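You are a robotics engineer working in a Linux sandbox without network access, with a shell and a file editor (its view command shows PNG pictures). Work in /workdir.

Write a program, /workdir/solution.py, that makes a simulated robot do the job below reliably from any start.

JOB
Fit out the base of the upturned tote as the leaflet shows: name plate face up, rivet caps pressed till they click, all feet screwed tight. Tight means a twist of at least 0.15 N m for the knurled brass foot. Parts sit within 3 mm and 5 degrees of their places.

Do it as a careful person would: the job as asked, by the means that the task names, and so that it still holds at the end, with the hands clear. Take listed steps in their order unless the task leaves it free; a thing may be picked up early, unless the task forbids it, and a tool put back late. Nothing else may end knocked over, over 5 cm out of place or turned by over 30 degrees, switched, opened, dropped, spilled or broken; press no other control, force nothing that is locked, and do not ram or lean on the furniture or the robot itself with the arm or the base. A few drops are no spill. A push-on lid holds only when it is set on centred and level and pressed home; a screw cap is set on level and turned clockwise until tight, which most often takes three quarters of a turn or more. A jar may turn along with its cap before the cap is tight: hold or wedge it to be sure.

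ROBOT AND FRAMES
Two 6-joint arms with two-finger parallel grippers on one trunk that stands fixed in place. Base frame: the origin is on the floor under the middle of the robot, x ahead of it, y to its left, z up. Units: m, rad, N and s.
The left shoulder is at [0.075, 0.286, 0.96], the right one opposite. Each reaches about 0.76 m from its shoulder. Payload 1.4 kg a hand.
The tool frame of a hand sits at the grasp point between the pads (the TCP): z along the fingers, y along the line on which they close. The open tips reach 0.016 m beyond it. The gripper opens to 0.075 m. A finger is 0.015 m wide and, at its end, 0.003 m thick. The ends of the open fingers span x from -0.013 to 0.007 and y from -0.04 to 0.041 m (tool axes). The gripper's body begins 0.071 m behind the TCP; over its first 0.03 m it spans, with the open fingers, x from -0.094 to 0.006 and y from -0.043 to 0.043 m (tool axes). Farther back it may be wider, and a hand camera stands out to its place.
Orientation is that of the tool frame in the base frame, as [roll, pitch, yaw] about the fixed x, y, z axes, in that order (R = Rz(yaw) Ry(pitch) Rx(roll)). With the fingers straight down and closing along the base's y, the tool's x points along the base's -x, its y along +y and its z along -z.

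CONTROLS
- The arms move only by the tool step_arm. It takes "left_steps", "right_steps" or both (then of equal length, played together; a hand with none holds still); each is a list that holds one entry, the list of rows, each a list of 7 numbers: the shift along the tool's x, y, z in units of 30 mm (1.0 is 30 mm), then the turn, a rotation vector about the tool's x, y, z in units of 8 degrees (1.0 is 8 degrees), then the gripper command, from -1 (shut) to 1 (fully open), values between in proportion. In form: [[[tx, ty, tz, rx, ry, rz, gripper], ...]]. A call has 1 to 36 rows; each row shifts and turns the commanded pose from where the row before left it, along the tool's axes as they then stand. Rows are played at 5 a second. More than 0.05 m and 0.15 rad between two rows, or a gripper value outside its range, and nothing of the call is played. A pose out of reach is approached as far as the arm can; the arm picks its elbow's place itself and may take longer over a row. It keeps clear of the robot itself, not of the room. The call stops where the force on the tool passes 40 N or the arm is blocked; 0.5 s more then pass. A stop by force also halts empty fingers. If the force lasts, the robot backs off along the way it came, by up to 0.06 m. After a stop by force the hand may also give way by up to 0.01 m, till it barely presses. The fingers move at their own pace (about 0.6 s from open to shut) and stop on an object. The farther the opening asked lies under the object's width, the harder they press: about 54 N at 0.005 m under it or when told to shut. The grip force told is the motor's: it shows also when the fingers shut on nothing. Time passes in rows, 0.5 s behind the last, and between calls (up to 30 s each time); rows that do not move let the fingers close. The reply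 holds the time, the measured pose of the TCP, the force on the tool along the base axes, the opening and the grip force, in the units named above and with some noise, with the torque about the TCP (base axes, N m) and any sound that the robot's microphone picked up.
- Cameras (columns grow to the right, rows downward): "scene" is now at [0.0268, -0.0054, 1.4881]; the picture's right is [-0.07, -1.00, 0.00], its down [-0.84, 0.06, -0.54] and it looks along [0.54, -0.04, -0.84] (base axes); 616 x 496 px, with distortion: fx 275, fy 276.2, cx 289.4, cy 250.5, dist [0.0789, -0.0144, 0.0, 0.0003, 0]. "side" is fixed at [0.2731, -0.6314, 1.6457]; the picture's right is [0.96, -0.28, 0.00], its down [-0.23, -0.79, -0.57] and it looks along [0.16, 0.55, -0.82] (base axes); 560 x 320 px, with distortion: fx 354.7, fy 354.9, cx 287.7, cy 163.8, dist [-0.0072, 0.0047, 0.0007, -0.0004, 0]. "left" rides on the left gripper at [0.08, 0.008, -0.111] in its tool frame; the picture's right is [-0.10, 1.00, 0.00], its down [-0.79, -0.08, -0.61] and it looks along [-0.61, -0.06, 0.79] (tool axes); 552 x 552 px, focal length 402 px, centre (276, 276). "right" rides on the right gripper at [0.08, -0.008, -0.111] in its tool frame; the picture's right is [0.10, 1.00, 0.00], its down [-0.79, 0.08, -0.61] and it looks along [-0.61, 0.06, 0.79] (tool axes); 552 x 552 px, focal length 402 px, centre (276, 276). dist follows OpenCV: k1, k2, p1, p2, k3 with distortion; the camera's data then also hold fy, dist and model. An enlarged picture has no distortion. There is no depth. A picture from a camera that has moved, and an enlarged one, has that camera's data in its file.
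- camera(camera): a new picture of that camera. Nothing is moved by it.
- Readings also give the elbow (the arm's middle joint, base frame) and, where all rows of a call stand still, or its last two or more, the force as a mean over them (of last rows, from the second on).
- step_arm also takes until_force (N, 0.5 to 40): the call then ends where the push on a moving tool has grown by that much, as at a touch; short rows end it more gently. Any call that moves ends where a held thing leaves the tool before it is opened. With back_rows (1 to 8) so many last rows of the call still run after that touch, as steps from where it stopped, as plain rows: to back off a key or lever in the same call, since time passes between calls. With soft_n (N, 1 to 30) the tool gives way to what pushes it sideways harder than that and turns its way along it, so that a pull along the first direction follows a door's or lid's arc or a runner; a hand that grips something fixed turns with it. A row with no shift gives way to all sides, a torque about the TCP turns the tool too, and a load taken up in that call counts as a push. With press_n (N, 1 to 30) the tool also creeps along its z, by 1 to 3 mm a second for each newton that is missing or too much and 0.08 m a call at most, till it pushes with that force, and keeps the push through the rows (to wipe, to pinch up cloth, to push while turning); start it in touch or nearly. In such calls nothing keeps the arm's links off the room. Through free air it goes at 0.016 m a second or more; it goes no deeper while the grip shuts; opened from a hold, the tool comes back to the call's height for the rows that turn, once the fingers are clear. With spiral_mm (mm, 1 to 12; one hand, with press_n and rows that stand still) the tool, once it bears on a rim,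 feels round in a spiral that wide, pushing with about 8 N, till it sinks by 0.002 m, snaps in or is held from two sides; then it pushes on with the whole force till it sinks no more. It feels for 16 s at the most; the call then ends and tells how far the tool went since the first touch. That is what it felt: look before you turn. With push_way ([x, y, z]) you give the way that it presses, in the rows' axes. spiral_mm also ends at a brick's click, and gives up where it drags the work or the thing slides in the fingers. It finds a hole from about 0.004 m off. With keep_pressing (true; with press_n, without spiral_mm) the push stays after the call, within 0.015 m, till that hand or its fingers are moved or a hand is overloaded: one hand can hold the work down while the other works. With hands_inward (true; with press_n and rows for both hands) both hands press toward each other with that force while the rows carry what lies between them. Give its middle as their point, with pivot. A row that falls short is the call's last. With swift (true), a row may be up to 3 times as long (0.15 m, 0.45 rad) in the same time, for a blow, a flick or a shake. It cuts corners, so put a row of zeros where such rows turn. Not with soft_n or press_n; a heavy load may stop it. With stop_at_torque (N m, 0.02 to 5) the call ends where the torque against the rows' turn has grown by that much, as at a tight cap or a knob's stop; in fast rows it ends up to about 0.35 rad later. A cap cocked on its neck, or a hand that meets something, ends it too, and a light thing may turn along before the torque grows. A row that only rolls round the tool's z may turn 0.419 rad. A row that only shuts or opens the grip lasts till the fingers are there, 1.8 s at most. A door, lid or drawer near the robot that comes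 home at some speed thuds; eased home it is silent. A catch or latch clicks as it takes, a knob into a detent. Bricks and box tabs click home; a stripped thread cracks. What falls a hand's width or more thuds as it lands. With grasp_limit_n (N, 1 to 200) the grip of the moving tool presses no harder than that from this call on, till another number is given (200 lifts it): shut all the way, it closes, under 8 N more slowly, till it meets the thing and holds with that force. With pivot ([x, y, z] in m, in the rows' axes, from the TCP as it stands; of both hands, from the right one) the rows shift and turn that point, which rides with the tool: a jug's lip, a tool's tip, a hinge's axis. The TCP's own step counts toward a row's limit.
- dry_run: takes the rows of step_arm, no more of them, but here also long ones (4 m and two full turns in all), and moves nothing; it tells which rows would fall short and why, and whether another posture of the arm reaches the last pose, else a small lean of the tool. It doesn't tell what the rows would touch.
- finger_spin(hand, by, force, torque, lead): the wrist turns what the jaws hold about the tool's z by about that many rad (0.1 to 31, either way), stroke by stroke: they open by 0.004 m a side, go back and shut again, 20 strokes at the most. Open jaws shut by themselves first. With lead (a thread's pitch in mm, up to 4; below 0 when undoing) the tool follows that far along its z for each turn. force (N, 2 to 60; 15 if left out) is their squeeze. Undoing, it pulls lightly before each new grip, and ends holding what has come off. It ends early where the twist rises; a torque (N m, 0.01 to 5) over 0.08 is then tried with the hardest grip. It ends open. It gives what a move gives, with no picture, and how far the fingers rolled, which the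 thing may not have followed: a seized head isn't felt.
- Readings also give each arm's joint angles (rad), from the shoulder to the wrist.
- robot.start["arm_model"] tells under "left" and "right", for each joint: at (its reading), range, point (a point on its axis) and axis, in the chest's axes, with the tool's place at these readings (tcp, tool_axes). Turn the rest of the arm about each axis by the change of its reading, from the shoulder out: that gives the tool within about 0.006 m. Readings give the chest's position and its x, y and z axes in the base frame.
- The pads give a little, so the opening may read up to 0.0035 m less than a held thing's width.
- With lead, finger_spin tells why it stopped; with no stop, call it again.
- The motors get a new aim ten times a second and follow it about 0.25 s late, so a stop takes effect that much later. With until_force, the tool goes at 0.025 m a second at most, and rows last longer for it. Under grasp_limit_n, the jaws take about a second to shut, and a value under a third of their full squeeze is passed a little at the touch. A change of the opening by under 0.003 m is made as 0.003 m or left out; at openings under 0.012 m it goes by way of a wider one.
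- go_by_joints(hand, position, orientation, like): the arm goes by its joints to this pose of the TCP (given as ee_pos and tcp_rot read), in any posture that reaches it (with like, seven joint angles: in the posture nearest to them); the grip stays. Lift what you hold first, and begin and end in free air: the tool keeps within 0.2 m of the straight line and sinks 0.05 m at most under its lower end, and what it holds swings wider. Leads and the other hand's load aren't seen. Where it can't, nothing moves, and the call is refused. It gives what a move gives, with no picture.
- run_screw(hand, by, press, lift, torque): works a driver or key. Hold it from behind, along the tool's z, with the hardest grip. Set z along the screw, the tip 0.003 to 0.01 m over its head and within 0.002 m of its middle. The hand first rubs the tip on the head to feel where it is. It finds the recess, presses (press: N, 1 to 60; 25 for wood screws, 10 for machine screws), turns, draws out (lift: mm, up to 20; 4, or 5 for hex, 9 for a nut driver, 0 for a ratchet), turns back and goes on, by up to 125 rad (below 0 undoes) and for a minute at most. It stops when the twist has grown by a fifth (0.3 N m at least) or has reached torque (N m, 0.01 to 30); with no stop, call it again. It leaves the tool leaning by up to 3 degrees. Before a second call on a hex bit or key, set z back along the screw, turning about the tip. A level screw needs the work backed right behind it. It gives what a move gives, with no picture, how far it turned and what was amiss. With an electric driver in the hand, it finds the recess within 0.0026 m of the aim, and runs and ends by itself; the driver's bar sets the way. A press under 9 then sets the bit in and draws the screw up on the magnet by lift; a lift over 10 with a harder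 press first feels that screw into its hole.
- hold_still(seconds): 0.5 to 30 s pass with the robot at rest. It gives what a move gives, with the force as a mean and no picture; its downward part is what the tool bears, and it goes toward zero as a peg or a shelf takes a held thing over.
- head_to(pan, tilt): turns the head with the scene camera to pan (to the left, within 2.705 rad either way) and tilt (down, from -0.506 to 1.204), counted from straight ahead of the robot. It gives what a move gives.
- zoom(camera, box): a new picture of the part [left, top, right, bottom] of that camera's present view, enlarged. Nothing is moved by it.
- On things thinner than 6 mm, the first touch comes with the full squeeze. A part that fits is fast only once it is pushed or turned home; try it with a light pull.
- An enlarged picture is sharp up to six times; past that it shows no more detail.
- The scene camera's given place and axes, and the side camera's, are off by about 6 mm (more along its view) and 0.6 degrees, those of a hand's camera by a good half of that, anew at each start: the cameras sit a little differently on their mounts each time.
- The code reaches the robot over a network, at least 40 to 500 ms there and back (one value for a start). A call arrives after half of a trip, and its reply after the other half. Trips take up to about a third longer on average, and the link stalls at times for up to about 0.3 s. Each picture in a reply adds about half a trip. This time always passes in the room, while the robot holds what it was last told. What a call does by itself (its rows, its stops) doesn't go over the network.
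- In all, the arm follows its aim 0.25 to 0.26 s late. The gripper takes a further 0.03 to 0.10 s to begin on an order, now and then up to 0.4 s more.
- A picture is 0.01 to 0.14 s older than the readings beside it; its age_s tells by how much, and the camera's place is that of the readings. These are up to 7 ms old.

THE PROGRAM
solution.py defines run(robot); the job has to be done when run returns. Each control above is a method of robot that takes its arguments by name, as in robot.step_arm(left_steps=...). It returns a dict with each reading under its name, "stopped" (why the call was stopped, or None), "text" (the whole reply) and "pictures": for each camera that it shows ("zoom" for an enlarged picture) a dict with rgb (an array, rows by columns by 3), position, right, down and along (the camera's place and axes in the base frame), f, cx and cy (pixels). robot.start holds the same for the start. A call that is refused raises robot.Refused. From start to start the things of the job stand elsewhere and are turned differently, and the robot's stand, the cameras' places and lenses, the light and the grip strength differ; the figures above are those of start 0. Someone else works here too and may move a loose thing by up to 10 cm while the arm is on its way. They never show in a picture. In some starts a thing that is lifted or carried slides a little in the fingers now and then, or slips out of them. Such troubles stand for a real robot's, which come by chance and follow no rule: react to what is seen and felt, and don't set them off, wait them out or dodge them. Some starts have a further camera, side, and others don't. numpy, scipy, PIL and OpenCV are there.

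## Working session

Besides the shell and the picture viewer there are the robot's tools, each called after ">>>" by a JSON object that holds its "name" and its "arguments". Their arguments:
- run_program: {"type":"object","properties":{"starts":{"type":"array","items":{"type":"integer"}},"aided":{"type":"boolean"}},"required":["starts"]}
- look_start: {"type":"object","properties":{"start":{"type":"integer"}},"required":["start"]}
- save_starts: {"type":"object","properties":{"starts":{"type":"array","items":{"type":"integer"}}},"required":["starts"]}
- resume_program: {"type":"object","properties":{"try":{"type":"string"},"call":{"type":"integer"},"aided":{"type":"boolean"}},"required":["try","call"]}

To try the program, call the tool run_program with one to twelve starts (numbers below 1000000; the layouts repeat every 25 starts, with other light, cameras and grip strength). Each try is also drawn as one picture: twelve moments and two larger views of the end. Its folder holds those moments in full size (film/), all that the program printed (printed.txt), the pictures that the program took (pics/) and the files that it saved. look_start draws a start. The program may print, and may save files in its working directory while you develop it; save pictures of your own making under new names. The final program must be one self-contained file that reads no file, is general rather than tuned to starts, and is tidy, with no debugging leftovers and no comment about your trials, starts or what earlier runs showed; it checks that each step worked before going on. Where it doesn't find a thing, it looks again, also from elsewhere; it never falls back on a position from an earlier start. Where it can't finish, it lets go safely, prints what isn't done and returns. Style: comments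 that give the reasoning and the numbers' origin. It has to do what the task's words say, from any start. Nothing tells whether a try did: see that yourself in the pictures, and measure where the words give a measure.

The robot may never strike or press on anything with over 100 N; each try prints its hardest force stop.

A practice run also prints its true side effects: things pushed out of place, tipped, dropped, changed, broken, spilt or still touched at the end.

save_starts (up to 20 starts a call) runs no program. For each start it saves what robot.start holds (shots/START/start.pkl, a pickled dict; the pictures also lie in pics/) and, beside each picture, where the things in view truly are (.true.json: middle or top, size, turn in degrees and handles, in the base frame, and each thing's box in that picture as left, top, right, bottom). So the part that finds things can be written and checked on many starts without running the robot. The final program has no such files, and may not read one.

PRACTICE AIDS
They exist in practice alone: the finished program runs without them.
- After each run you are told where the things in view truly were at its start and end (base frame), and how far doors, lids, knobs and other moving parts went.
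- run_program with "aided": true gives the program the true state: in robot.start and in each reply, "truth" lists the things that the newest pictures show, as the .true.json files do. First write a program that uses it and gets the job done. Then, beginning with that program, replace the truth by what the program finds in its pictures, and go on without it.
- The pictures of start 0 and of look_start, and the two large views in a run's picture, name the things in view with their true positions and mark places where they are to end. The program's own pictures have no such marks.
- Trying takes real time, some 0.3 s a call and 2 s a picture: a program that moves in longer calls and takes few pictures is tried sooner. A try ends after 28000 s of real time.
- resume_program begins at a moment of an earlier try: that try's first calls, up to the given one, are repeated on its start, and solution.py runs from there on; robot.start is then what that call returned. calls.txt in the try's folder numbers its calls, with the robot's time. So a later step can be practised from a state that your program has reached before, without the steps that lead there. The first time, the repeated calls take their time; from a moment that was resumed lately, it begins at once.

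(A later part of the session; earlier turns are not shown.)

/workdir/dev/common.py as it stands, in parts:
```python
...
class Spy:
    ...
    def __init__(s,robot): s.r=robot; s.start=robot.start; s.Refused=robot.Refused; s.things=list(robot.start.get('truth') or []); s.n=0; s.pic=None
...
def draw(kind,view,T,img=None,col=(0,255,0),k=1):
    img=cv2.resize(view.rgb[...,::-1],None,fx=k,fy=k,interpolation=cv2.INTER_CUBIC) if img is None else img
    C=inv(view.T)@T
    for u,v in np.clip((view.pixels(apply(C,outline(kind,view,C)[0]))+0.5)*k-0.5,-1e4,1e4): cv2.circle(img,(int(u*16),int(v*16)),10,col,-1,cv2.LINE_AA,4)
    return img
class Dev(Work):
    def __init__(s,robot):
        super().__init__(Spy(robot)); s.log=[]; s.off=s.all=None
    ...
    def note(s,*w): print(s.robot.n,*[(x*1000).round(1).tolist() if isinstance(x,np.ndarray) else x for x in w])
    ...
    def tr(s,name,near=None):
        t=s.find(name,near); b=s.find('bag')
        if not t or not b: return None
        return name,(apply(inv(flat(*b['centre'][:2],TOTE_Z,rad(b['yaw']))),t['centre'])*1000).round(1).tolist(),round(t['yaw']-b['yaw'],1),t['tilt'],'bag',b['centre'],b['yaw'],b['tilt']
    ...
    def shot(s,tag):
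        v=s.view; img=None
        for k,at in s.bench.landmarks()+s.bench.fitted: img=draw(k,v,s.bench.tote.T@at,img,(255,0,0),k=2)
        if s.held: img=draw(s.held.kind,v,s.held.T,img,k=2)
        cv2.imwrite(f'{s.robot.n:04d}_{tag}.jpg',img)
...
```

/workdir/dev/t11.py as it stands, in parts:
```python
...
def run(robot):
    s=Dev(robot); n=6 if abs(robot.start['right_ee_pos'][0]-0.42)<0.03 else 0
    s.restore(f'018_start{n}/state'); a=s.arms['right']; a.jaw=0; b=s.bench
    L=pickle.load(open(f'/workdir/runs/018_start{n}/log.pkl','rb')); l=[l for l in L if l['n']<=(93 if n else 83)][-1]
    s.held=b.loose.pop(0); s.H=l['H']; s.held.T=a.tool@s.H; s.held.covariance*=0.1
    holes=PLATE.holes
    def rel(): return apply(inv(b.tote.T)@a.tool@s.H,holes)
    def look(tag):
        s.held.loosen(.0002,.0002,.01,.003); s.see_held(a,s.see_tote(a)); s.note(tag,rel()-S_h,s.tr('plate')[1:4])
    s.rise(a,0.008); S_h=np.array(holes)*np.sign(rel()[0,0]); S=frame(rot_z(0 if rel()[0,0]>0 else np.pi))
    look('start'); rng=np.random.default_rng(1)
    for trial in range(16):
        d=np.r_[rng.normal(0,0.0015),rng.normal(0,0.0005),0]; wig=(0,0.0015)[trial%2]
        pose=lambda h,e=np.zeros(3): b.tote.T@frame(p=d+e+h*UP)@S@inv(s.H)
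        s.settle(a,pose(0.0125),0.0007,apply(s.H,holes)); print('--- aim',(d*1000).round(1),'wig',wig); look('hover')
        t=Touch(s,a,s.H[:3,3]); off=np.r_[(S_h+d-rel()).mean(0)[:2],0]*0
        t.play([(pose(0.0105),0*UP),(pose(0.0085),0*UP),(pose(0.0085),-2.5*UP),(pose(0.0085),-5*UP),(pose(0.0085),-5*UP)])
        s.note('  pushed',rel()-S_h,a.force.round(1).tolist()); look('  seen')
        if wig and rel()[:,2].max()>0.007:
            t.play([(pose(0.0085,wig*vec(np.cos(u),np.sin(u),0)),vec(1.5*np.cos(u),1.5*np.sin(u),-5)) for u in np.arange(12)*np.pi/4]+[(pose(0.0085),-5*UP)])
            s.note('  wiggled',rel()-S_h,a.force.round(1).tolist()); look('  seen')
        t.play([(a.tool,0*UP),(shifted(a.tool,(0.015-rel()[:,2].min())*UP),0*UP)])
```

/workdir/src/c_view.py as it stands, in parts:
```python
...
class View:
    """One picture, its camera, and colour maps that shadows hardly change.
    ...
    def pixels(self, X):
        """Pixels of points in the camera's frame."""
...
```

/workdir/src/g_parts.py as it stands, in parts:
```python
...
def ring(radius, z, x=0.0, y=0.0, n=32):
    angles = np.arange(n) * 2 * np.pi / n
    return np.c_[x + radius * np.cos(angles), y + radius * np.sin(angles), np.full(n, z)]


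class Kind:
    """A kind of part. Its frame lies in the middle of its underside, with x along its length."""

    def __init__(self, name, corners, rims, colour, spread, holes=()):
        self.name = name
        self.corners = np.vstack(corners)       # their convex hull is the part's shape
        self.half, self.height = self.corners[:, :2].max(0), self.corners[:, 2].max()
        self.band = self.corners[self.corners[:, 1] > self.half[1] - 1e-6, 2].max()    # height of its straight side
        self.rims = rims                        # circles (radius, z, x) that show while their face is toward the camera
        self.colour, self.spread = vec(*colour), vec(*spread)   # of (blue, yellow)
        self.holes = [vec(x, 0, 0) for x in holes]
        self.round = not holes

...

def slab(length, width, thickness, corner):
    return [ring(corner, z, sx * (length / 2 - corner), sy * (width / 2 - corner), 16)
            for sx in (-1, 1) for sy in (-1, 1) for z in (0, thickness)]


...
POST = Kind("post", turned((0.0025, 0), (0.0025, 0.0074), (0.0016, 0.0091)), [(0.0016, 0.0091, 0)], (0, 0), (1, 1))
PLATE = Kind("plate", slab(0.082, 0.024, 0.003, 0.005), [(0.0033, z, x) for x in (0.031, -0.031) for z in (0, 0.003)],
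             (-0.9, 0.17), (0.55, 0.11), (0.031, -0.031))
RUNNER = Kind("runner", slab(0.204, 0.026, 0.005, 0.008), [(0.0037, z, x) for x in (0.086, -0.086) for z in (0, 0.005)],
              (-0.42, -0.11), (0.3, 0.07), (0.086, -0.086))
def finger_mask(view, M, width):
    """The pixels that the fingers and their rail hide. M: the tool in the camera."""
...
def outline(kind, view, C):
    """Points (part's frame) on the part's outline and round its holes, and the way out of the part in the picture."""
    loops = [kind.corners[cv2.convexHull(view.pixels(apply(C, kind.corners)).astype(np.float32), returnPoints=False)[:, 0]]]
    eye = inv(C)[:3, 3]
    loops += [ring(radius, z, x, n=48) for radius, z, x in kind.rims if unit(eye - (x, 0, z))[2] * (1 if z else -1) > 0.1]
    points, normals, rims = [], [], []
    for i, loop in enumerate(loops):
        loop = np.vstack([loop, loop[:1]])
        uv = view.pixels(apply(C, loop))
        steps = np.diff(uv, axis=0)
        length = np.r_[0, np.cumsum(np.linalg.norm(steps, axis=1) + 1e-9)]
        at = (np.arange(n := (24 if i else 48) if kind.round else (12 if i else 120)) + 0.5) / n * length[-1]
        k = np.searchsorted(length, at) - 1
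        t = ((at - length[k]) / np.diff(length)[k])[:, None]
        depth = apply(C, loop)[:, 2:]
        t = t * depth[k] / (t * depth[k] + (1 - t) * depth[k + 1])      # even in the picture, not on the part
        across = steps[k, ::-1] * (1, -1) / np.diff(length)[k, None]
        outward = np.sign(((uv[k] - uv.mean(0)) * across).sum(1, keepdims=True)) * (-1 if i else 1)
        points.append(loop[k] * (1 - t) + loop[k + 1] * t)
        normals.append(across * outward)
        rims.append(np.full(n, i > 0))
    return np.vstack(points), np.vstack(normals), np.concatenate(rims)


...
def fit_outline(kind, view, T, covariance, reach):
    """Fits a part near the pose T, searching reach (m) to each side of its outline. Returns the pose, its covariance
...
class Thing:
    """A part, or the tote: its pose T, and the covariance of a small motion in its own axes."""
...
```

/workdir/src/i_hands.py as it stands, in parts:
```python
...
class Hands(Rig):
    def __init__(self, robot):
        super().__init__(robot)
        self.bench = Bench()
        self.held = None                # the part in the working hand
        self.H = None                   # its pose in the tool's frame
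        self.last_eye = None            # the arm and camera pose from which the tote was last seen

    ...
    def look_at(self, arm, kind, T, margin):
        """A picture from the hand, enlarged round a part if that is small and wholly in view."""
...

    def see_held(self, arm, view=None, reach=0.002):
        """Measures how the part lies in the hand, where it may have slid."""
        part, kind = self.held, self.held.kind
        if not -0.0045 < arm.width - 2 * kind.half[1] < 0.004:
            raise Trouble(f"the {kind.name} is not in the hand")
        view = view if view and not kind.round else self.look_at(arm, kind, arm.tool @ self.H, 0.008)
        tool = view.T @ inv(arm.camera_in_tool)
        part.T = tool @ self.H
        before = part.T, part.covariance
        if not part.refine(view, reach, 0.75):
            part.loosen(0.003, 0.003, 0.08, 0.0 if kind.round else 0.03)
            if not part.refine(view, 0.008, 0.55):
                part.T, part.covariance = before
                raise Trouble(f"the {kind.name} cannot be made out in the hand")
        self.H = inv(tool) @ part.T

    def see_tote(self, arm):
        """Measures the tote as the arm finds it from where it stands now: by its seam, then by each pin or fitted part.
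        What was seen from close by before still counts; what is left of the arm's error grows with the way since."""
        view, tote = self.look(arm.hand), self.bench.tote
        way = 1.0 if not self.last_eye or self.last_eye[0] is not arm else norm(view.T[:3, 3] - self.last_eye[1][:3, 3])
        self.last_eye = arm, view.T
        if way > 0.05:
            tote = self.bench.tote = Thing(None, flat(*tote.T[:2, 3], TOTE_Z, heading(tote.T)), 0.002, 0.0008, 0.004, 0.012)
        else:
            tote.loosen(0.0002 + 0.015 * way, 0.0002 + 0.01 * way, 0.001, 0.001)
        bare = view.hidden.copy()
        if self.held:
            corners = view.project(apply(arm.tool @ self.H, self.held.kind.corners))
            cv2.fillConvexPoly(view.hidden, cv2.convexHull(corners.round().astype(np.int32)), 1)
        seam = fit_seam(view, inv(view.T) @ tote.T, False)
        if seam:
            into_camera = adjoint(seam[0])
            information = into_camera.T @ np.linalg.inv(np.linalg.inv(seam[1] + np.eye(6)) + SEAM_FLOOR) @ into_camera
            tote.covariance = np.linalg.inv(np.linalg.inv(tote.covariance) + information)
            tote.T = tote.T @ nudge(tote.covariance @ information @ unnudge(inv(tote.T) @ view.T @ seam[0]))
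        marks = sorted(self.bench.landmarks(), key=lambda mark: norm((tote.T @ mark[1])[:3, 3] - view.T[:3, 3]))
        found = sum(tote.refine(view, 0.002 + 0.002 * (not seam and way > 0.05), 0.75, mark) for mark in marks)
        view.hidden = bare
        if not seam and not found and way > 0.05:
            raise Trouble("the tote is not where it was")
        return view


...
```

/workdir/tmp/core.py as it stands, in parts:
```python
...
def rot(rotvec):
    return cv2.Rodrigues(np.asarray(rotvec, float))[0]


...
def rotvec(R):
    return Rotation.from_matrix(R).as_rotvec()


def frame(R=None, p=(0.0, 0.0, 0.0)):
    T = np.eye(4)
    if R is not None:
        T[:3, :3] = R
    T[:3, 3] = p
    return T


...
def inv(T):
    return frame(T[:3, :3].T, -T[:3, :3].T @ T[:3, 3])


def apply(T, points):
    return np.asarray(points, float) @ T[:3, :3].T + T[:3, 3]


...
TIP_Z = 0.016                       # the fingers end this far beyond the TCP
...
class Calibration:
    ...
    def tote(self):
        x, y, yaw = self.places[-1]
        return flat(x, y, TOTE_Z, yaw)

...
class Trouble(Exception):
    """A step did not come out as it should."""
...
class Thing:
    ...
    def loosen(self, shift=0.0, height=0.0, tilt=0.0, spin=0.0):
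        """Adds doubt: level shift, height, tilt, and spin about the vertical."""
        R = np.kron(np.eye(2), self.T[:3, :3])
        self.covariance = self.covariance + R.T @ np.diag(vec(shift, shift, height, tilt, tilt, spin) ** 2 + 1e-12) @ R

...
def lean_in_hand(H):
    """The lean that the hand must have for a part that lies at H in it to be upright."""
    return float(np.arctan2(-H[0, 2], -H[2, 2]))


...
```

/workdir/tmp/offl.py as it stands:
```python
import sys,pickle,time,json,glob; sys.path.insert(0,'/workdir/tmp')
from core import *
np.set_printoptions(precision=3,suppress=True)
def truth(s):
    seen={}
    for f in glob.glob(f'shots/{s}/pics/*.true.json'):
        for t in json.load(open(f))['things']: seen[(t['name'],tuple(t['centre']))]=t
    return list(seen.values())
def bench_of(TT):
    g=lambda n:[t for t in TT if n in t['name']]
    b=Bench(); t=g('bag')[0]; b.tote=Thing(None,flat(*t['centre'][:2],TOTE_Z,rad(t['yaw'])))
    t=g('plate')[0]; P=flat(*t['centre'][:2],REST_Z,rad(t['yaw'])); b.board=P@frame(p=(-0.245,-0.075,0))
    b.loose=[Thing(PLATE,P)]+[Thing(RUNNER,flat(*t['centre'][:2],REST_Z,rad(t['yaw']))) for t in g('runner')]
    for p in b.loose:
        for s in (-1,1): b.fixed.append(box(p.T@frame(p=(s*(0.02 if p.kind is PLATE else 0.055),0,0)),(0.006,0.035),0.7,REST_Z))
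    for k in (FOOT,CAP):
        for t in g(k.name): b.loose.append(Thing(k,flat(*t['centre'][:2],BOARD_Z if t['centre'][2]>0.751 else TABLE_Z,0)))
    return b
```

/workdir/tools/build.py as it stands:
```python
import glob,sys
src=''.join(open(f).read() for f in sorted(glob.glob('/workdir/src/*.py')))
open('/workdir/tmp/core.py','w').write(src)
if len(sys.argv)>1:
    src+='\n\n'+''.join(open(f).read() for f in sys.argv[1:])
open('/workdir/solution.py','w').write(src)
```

View /workdir/tmp/a.png

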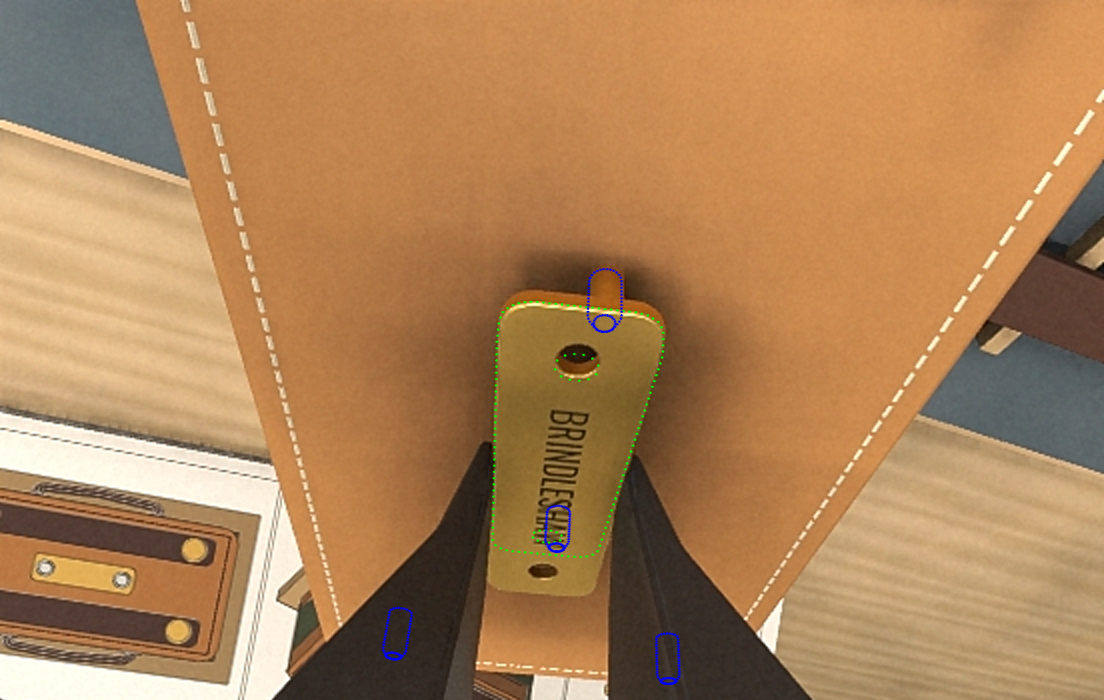

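```bash
cd /workdir && python3 - <<'EOF'
import re
p='src/g_parts.py'; s=open(p).read()
s=s.replace('''    def __init__(self, name, corners, rims, colour, spread, holes=()):
        self.name = name
        self.corners = np.vstack(corners)       # their convex hull is the part's shape
''','''    def __init__(self, name, corners, rims, colour, spread, holes=(), face=None):
        self.name = name
        self.corners = np.vstack(corners)       # their convex hull is the part's shape
        self.shown = np.vstack(face or corners)     # and this is what stands out of it in a picture
''')
s=s.replace('''def slab(length, width, thickness, corner):
    return [ring(corner, z, sx * (length / 2 - corner), sy * (width / 2 - corner), 16)
            for sx in (-1, 1) for sy in (-1, 1) for z in (0, thickness)]
''','''def slab(length, width, corner, *heights):
    return [ring(corner, z, sx * (length / 2 - corner), sy * (width / 2 - corner), 16)
            for sx in (-1, 1) for sy in (-1, 1) for z in heights]
''')
s=s.replace('''PLATE = Kind("plate", slab(0.082, 0.024, 0.003, 0.005), [(0.0033, z, x) for x in (0.031, -0.031) for z in (0, 0.003)],
             (-0.9, 0.17), (0.55, 0.11), (0.031, -0.031))
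RUNNER = Kind("runner", slab(0.204, 0.026, 0.005, 0.008),''','''# The plate's polished sides mirror what it lies over, so only its face can be told from that.
PLATE = Kind("plate", slab(0.082, 0.024, 0.005, 0, 0.003), [(0.0033, 0.003, x) for x in (0.031, -0.031)],
             (-0.9, 0.17), (0.55, 0.11), (0.031, -0.031), slab(0.082, 0.024, 0.005, 0.0025))
RUNNER = Kind("runner", slab(0.204, 0.026, 0.008, 0, 0.005),''')
s=s.replace("loops = [kind.corners[cv2.convexHull(view.pixels(apply(C, kind.corners))","loops = [kind.shown[cv2.convexHull(view.pixels(apply(C, kind.shown))")
open(p,'w').write(s)
EOF
python3 tools/build.py; cat > tmp/chk3.py <<'EOF'
import sys; sys.path.insert(0,'/workdir/tmp')
from offl import *
exec(open('/workdir/dev/common.py').read().split('class Dev')[0])
ims=[]
for run in ('018_start0','018_start6'):
  L=pickle.load(open(f'/workdir/runs/{run}/log.pkl','rb'))
  ls=[l for l in L if l['H'] is not None and l['n']<(84 if run[-1]=='0' else 94)]
  for l in ls[::2]+ls[-1:]:
    v=View(l['pic']); v.T=l['T']; v.hidden=finger_mask(v,l['M'],l['width'])
    p=Thing(PLATE,v.T@l['M']@l['H'],.005,.005,.05,.05)
    for i in range(2):
        T,cov,sh=fit_outline(PLATE,v,p.T,p.covariance,0.003); p.T=T
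    H=inv(l['M'])@inv(v.T)@T
    print(run,l['n'],H[:3,3]*1000,np.degrees(rotvec(l['H'][:3,:3].T@H[:3,:3])),np.sqrt(np.diag(cov))*1000,round(sh,2))
  for l in (ls[0],ls[-1]):
    v=View(l['pic']); v.T=l['T']; v.hidden=finger_mask(v,l['M'],l['width'])
    p=Thing(PLATE,v.T@l['M']@l['H'],.005,.005,.05,.05); T,cov,sh=fit_outline(PLATE,v,p.T,p.covariance,0.003)
    ims.append(draw(PLATE,v,T,k=4)[450:1350,880:1360])
cv2.imwrite('tmp/a.png',np.hstack(ims))
EOF
python3 tmp/chk3.py
```

```text
018_start0 71 [ 3.4983  0.0484 13.159 ] [-0.1514 -0.459  -0.1294] [0.4808 0.096  0.2913 7.1414 2.1955 2.8267] 0.83
018_start0 81 [ 3.2172  0.2622 14.127 ] [0.1162 0.1455 0.2981] [0.3962 0.0984 0.2407 5.7511 1.7823 3.2295] 0.89
018_start0 83 [ 3.2095  0.1855 14.1376] [0.0899 0.0859 0.1892] [0.4082 0.1085 0.2437 5.6261 1.8124 3.4086] 0.88
018_start6 76 [ 4.6107  0.2472 14.4576] [ 0.0203  1.2579 -0.1094] [ 0.2184  0.0756  0.3585 12.2739  3.7183  2.596 ] 0.9
018_start6 86 [ 4.0727  0.3676 14.5973] [-0.476   0.8293 -0.0183] [ 0.2049  0.0709  0.3366 12.3032  3.5369  2.4004] 0.91
018_start6 93 [ 4.4422  0.3641 14.3978] [0.532  0.8342 0.0087] [ 0.2029  0.0757  0.333  13.0965  3.5679  2.5747] 0.93
018_start6 93 [ 4.4422  0.3641 14.3978] [0.532  0.8342 0.0087] [ 0.2029  0.0757  0.333  13.0965  3.5679  2.5747] 0.93
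```

View /workdir/tmp/a.png

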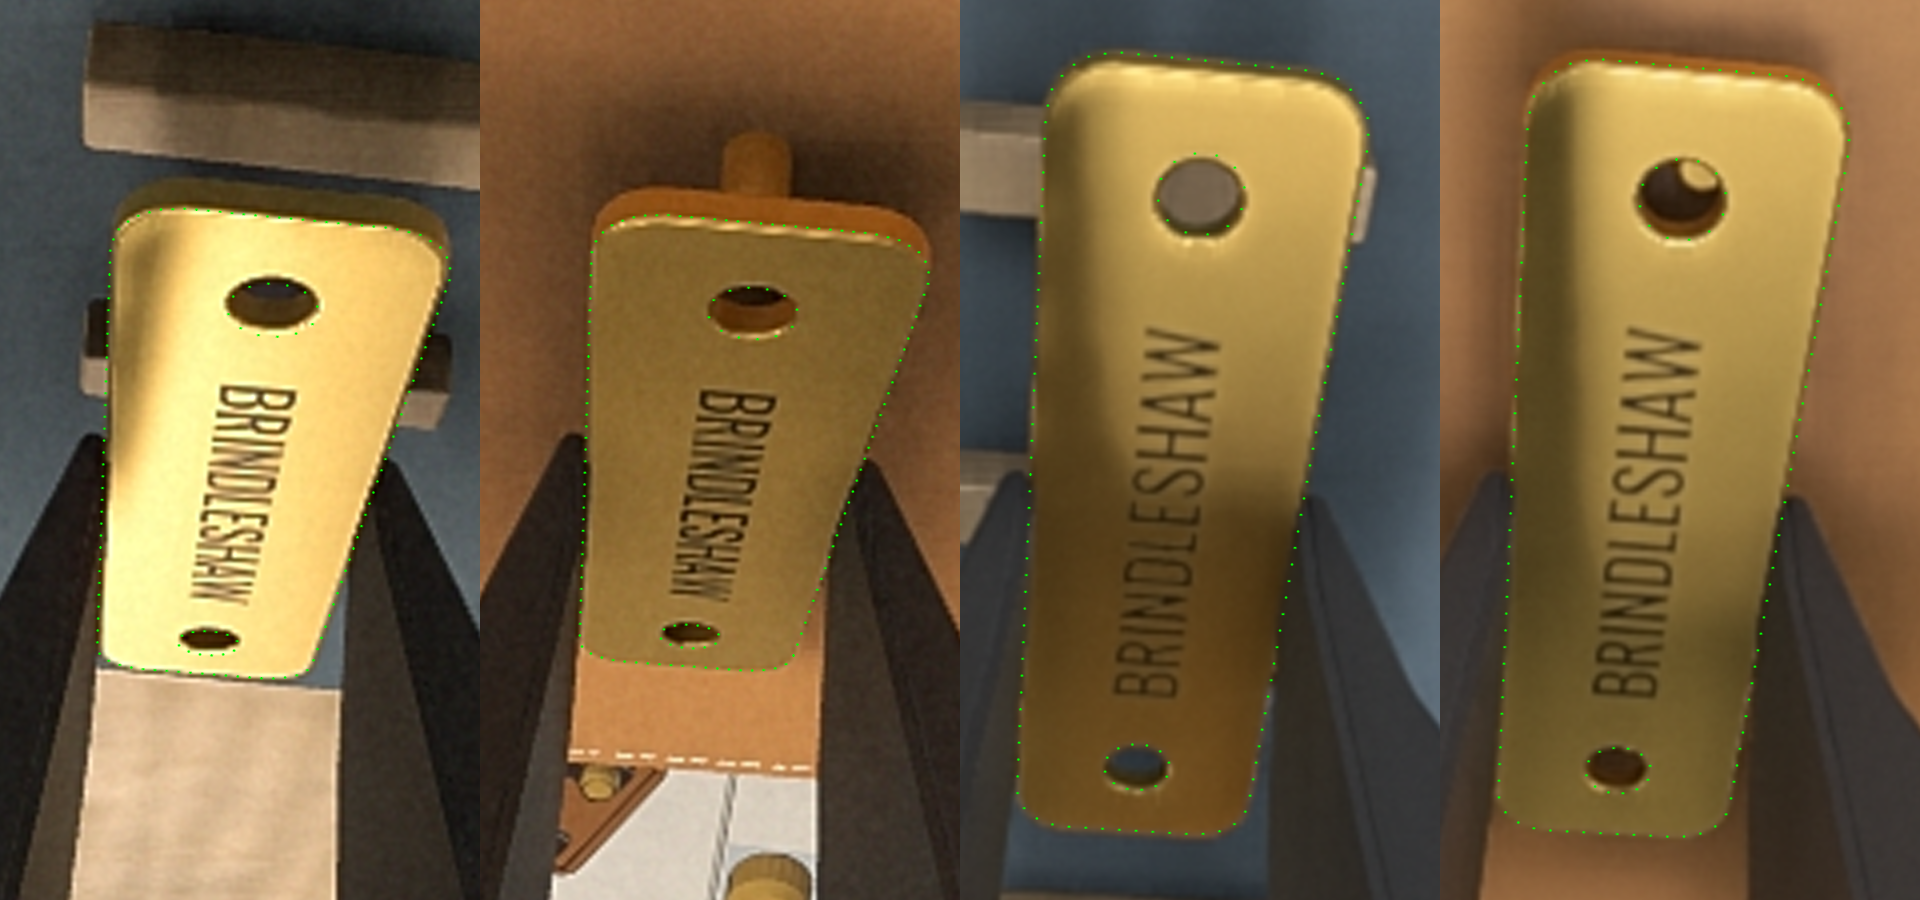

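```bash
cd /workdir && python3 - <<'EOF'
p='src/i_hands.py'; s=open(p).read()
a=s.index('    def see_held('); b=s.index('    def see_tote(')
s=s[:a]+'''    def see_held(self, arm, view=None):
        """Measures how the part lies in the hand. Each picture is weighed against how it was gripped, not against the
        pictures before, which all err alike. If it is not there, it has slid or swung round the pads."""
        part, kind = self.held, self.held.kind
        if not -0.0045 < arm.width - 2 * kind.half[1] < 0.004:
            raise Trouble(f"the {kind.name} is not in the hand")
        view = view if view and not kind.round else self.look_at(arm, kind, arm.tool @ self.H, 0.010)
        tool = view.T @ inv(arm.camera_in_tool)
        T, covariance, share = fit_outline(kind, view, tool @ part.T, part.covariance, 0.002)
        if share < 0.8:
            loose = Thing(kind, part.T, 0.003, 0.003, 0.05, 0.05)
            pads = frame(p=(0, 0, TIP_Z - 0.002))
            fits = [fit_outline(kind, view, tool @ pads @ frame(rot([0, swing, 0])) @ inv(pads) @ self.H, loose.covariance, 0.006)
                    for swing in (0, 0.1, -0.1, 0.2, -0.2, 0.35, -0.35)]
            best = max(fits, key=lambda fit: fit[2])
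            if best[2] > share + 0.1:
                T, covariance, share = best
                part.T, part.covariance = inv(tool) @ T, covariance
                part.loosen(0.0005, 0.0005, 0.02, 0.02)
        if share < 0.5:
            raise Trouble(f"the {kind.name} cannot be made out in the hand")
        self.H = inv(tool) @ T
        self.note("held", round(share, 2), self.H[:3, 3], round(np.degrees(lean_in_hand(self.H)), 1))

'''+s[b:]
s=s.replace("tote.loosen(0.0002 + 0.015 * way, 0.0002 + 0.01 * way, 0.001, 0.001)","tote.loosen(0.0004 + 0.015 * way, 0.0003 + 0.01 * way, 0.002, 0.002)")
s=s.replace("        view.hidden = bare\n","        view.hidden = bare\n        self.note('tote', seam and seam[2].tolist(), int(found), np.sqrt(np.diag(tote.covariance)))\n")
s=s.replace("self.held = None                # the part in the working hand\n        self.H = None                   # its pose in the tool's frame","self.held = None                # the part in the working hand, with its pose in the tool's frame when gripped\n        self.H = None                   # its pose there when last seen")
open(p,'w').write(s)
p='dev/common.py'; s=open(p).read()
s=s.replace("if s.held: img=draw(s.held.kind,v,s.held.T,img,k=2)","if s.held: img=draw(s.held.kind,v,v.T@inv(v.stance[0].camera_in_tool)@s.H,img,k=2)")
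open(p,'w').write(s)
p='dev/t11.py'; s=open(p).read()
s=s.replace("s.held.T=a.tool@s.H; s.held.covariance*=0.1","s.held=Thing(PLATE,s.H,.001,.001,.03,.03)")
s=s.replace("s.held.loosen(.0002,.0002,.01,.003); s.see_held","s.see_held").replace("s.tr('plate')[1:4])","s.tr('plate')[1:4]); s.shot(tag.strip())")
s=s.replace("rng.normal(0,0.0015),rng.normal(0,0.0005)","rng.normal(0,0.001),rng.normal(0,0.0003)").replace("range(16)","range(12)")
open(p,'w').write(s)
EOF
python3 tools/build.py dev/common.py dev/t11.py
```

```text
(no output)
```

>>> {"name": "resume_program", "arguments": {"try": "018_start0", "call": 82, "aided": true}}

```text
start 0: the program ran to its end; ended at 261 s after 119 calls; force stops 0; side effects: ft plate is still touched; picture: runs/026_start0/film.png
truly, at the start (base frame, m): upturned tote bag middle [0.546, -0.061, 0.818], turned 11.0 degrees; leather runner middle [0.5, 0.167, 0.759], turned -93.0 degrees; leather runner middle [0.566, 0.164, 0.759], turned -93.0 degrees; brass name plate middle [0.539, -0.335, 0.758], turned -93.0 degrees; rivet cap middle [0.503, -0.25, 0.754], turned -39.0 degrees; rivet cap middle [0.497, -0.442, 0.754], turned 101.0 degrees; knurled brass foot middle [0.303, 0.128, 0.748], turned -172.0 degrees; knurled brass foot middle [0.333, -0.077, 0.757], turned 146.0 degrees; knurled brass foot middle [0.313, -0.142, 0.752], turned -161.0 degrees; knurled brass foot middle [0.475, -0.211, 0.757], turned 61.0 degrees; tote job board middle [0.476, -0.087, 0.748], turned -93.0 degrees
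truly, at the end (base frame, m): upturned tote bag middle [0.546, -0.061, 0.818], turned 11.0 degrees; leather runner middle [0.5, 0.167, 0.759], turned -93.0 degrees; leather runner middle [0.566, 0.164, 0.759], turned -93.0 degrees; brass name plate middle [0.549, -0.061, 0.889], turned 11.0 degrees; rivet cap middle [0.503, -0.25, 0.754], turned -39.0 degrees; rivet cap middle [0.497, -0.442, 0.754], turned 101.0 degrees; knurled brass foot middle [0.303, 0.128, 0.748], turned -172.0 degrees; knurled brass foot middle [0.333, -0.077, 0.757], turned 146.0 degrees; knurled brass foot middle [0.313, -0.142, 0.752], turned -162.0 degrees; knurled brass foot middle [0.475, -0.211, 0.757], turned 61.0 degrees; tote job board middle [0.476, -0.087, 0.748], turned -93.0 degrees; tote leaflet middle [0.858, -0.082, 0.873], turned -88.0 degrees
True, False, False] 1 [0.2, 0.2, 0.2, 4.0, 1.4, 1.4]
79 held 0.88 [3.0, 0.3, 14.1] 30.9
79 hover [[-1.2, 0.1, 10.2], [-1.2, 0.2, 9.9]] ([1.0, -0.2, 9.5], 0.0, 0)
80   pushed [[-2.9, -0.3, 2.4], [-2.9, -0.5, 3.5]] [5.5, 2.2, 4.3]
81 tote [True, True, False, False] 2 [0.0, 0.1, 0.1, 2.0, 1.4, 1.3]
81 held 0.92 [3.3, 0.2, 13.5] 30.9
81   seen [[-2.4, -0.1, 2.7], [-2.4, -0.2, 3.8]] ([0.0, 0.0, 3.5], 0.0, 1)
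--- aim [ 0.  -0.1  0. ] wig 0
89 tote [True, True, False, False] 1 [0.2, 0.2, 0.2, 2.6, 1.4, 1.4]
89 held 0.88 [3.2, 0.2, 13.7] 30.9
89 hover [[-1.4, -0.3, 9.9], [-1.4, -0.5, 9.9]] ([1.0, -0.2, 9.5], 0.0, 0)
90   pushed [[-3.6, -0.4, 2.2], [-3.6, -0.7, 3.2]] [-0.8, -1.1, 2.2]
91 tote [True, True, False, False] 2 [0.0, 0.1, 0.1, 1.9, 1.4, 1.2]
91 held 0.92 [3.3, 0.1, 13.4] 30.9
91   seen [[-2.6, -0.4, 2.7], [-2.6, -0.4, 3.6]] ([-0.2, -1.0, 3.5], 0.0, 1)
--- aim [-0.8 -0.1  0. ] wig 0.0015
96 tote [True, True, False, False] 2 [0.1, 0.1, 0.2, 2.5, 1.3, 1.3]
96 held 0.89 [3.1, 0.2, 13.8] 30.9
96 hover [[-1.2, -0.0, 12.0], [-1.2, -0.4, 12.2]] ([1.0, -0.2, 10.5], 0.0, 0)
97   pushed [[-3.2, -1.1, 2.6], [-3.2, -1.1, 3.1]] [1.2, 1.0, 3.8]
98 tote [True, True, False, False] 2 [0.0, 0.1, 0.1, 1.8, 1.4, 1.2]
98 held 0.93 [3.3, 0.2, 13.5] 30.8
98   seen [[-2.7, -0.6, 3.0], [-2.7, -0.6, 3.5]] ([-0.2, -1.0, 3.5], 0.0, 1)
--- aim [ 0.  -0.1  0. ] wig 0
104 tote [True, True, False, False] 2 [0.2, 0.1, 0.2, 2.5, 1.3, 1.3]
104 held 0.88 [3.1, 0.2, 13.9] 30.8
104 hover [[-0.0, -0.7, 12.1], [-0.0, -0.6, 11.6]] ([2.9, -0.6, 11.5], 0.0, 0)
105   pushed [[-3.2, -0.7, 1.6], [-3.2, -0.7, 2.7]] [-6.9, -4.5, 1.2]
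106 tote [True, True, False, False] 2 [0.0, 0.1, 0.1, 1.8, 1.4, 1.2]
106 held 0.92 [3.3, 0.1, 13.4] 30.8
106   seen [[-3.0, -0.0, 2.4], [-3.0, 0.2, 3.4]] ([-0.2, -1.0, 3.5], 0.0, 1)
--- aim [1.3 0.3 0. ] wig 0.0015
114 tote [True, True, False, False] 2 [0.2, 0.1, 0.2, 2.5, 1.3, 1.3]
114 held 0.88 [3.0, 0.1, 13.8] 30.6
114 hover [[1.2, -1.1, 10.8], [1.2, -0.7, 10.6]] ([3.1, 0.4, 10.5], 0.0, 0)
115   pushed [[0.6, 0.4, 9.1], [0.6, 0.1, 9.2]] [4.8, 2.6, 3.7]
116 tote [True, True, False, False] 1 [0.2, 0.2, 0.2, 3.1, 1.4, 1.4]
116 held 0.89 [3.2, 0.1, 13.5] 30.6
116   seen [[0.7, 0.5, 9.9], [0.7, 0.2, 10.0]] ([3.1, 0.4, 9.5], 0.0, 0)
117   wiggled [[2.0, -0.3, 9.1], [2.0, -0.4, 9.2]] [-9.4, -4.1, 2.8]
118 tote [True, True, False, False] 2 [0.1, 0.1, 0.2, 3.3, 1.3, 1.3]
118 held 0.88 [3.1, 0.2, 13.7] 30.5
118   seen [[2.4, -0.2, 9.8], [2.4, -0.5, 9.7]] ([4.1, 0.2, 9.5], 0.0, 0)
```

```bash
cd /workdir && head -12 runs/026*/printed.txt; grep -v -e ' tote ' -e ' held ' runs/026*/printed.txt
```

```text
4 tote [True, True, False, False] 1 [0.2, 0.2, 0.3, 3.6, 1.6, 1.7]
4 held 0.89 [3.5, 0.1, 13.6] 30.4
4 start [[-2.9, -0.5, 8.2], [-2.9, -0.8, 9.4]] ([-0.2, -1.0, 7.5], 0.0, 1)
--- aim [0.3 0.2 0. ] wig 0
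11 tote [True, True, False, False] 2 [0.1, 0.1, 0.2, 3.7, 1.3, 1.3]
11 held 0.89 [3.2, 0.2, 13.9] 30.3
11 hover [[0.6, 0.2, 10.6], [0.6, 0.3, 10.4]] ([3.1, 0.4, 9.5], 0.0, 0)
12   pushed [[0.0, -0.2, 8.6], [0.0, -0.2, 8.5]] [4.2, 1.5, 5.5]
13 tote [True, True, False, False] 1 [0.2, 0.2, 0.2, 3.9, 1.4, 1.4]
13 held 0.88 [3.3, 0.2, 13.9] 30.5
13   seen [[0.7, -0.3, 9.4], [0.7, -0.3, 9.5]] ([3.1, 0.4, 9.5], 0.0, 0)
--- aim [ 0.3 -0.4  0. ] wig 0.0015
4 start [[-2.9, -0.5, 8.2], [-2.9, -0.8, 9.4]] ([-0.2, -1.0, 7.5], 0.0, 1)
--- aim [0.3 0.2 0. ] wig 0
11 hover [[0.6, 0.2, 10.6], [0.6, 0.3, 10.4]] ([3.1, 0.4, 9.5], 0.0, 0)
12   pushed [[0.0, -0.2, 8.6], [0.0, -0.2, 8.5]] [4.2, 1.5, 5.5]
13   seen [[0.7, -0.3, 9.4], [0.7, -0.3, 9.5]] ([3.1, 0.4, 9.5], 0.0, 0)
--- aim [ 0.3 -0.4  0. ] wig 0.0015
21 hover [[-0.5, -0.2, 10.7], [-0.5, -0.3, 10.4]] ([2.0, -0.4, 9.5], 0.0, 0)
22   pushed [[-3.2, -1.5, 2.0], [-3.2, -1.3, 2.8]] [1.1, 0.3, 3.9]
23   seen [[-2.8, -0.9, 2.5], [-2.8, -0.6, 3.1]] ([-0.2, -1.0, 3.5], 0.0, 1)
--- aim [0.9 0.1 0. ] wig 0
31 hover [[0.4, 0.2, 10.7], [0.4, 0.1, 10.6]] ([3.1, 0.4, 10.5], 0.0, 0)
32   pushed [[-0.4, 0.4, 8.6], [-0.4, 0.4, 8.7]] [-0.5, 0.0, 4.8]
33   seen [[0.1, 0.3, 9.7], [0.1, 0.5, 9.8]] ([3.1, 0.4, 9.5], 0.0, 0)
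--- aim [-0.5  0.2  0. ] wig 0.0015
37 hover [[-0.7, 0.2, 11.8], [-0.7, 0.4, 11.8]] ([2.2, 0.6, 11.5], 0.0, 0)
38   pushed [[-3.2, -0.1, 1.9], [-3.2, -0.1, 2.7]] [-1.6, -1.3, 1.1]
39   seen [[-2.4, -0.1, 2.4], [-2.4, -0.0, 3.1]] ([-0.2, -1.0, 3.5], 0.0, 1)
--- aim [0.4 0.1 0. ] wig 0
47 hover [[-2.3, 0.8, 11.7], [-2.3, 0.5, 11.9]] ([0.2, 1.0, 11.5], 0.0, 0)
48   pushed [[-3.2, -0.5, 1.5], [-3.2, -1.0, 3.1]] [-2.1, -0.6, 0.9]
49   seen [[-2.6, -0.5, 2.3], [-2.6, -0.8, 3.7]] ([0.0, 0.0, 3.5], 1.0, 1)
--- aim [0.  0.2 0. ] wig 0.0015
57 hover [[0.4, 0.5, 13.3], [0.4, 0.4, 13.1]] ([3.1, 0.4, 13.5], 0.0, 0)
58   pushed [[0.6, 0.2, 8.3], [0.6, -0.1, 8.1]] [-5.0, -1.8, 4.3]
59   seen [[1.7, 0.3, 9.1], [1.7, 0.2, 9.1]] ([4.1, 0.2, 9.5], 0.0, 0)
60   wiggled [[3.1, 0.3, 8.9], [3.1, 0.4, 8.6]] [-8.7, -4.0, 1.7]
61   seen [[3.0, 0.3, 9.3], [3.0, 0.2, 9.2]] ([5.3, 1.0, 9.5], 0.0, 0)
--- aim [-0.7 -0.   0. ] wig 0
69 hover [[-2.0, -0.4, 11.5], [-2.0, -0.6, 11.9]] ([1.0, -0.2, 11.5], 0.0, 1)
70   pushed [[-0.8, 0.3, 8.9], [-0.8, 0.3, 8.6]] [1.0, 0.0, 5.0]
71   seen [[0.1, -0.1, 9.5], [0.1, 0.4, 9.4]] ([2.2, 0.6, 9.5], 0.0, 0)
--- aim [-0.5  0.2  0. ] wig 0.0015
79 hover [[-1.2, 0.1, 10.2], [-1.2, 0.2, 9.9]] ([1.0, -0.2, 9.5], 0.0, 0)
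80   pushed [[-2.9, -0.3, 2.4], [-2.9, -0.5, 3.5]] [5.5, 2.2, 4.3]
81   seen [[-2.4, -0.1, 2.7], [-2.4, -0.2, 3.8]] ([0.0, 0.0, 3.5], 0.0, 1)
--- aim [ 0.  -0.1  0. ] wig 0
89 hover [[-1.4, -0.3, 9.9], [-1.4, -0.5, 9.9]] ([1.0, -0.2, 9.5], 0.0, 0)
90   pushed [[-3.6, -0.4, 2.2], [-3.6, -0.7, 3.2]] [-0.8, -1.1, 2.2]
91   seen [[-2.6, -0.4, 2.7], [-2.6, -0.4, 3.6]] ([-0.2, -1.0, 3.5], 0.0, 1)
--- aim [-0.8 -0.1  0. ] wig 0.0015
96 hover [[-1.2, -0.0, 12.0], [-1.2, -0.4, 12.2]] ([1.0, -0.2, 10.5], 0.0, 0)
97   pushed [[-3.2, -1.1, 2.6], [-3.2, -1.1, 3.1]] [1.2, 1.0, 3.8]
98   seen [[-2.7, -0.6, 3.0], [-2.7, -0.6, 3.5]] ([-0.2, -1.0, 3.5], 0.0, 1)
--- aim [ 0.  -0.1  0. ] wig 0
104 hover [[-0.0, -0.7, 12.1], [-0.0, -0.6, 11.6]] ([2.9, -0.6, 11.5], 0.0, 0)
105   pushed [[-3.2, -0.7, 1.6], [-3.2, -0.7, 2.7]] [-6.9, -4.5, 1.2]
106   seen [[-3.0, -0.0, 2.4], [-3.0, 0.2, 3.4]] ([-0.2, -1.0, 3.5], 0.0, 1)
--- aim [1.3 0.3 0. ] wig 0.0015
114 hover [[1.2, -1.1, 10.8], [1.2, -0.7, 10.6]] ([3.1, 0.4, 10.5], 0.0, 0)
115   pushed [[0.6, 0.4, 9.1], [0.6, 0.1, 9.2]] [4.8, 2.6, 3.7]
116   seen [[0.7, 0.5, 9.9], [0.7, 0.2, 10.0]] ([3.1, 0.4, 9.5], 0.0, 0)
117   wiggled [[2.0, -0.3, 9.1], [2.0, -0.4, 9.2]] [-9.4, -4.1, 2.8]
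118   seen [[2.4, -0.2, 9.8], [2.4, -0.5, 9.7]] ([4.1, 0.2, 9.5], 0.0, 0)
```

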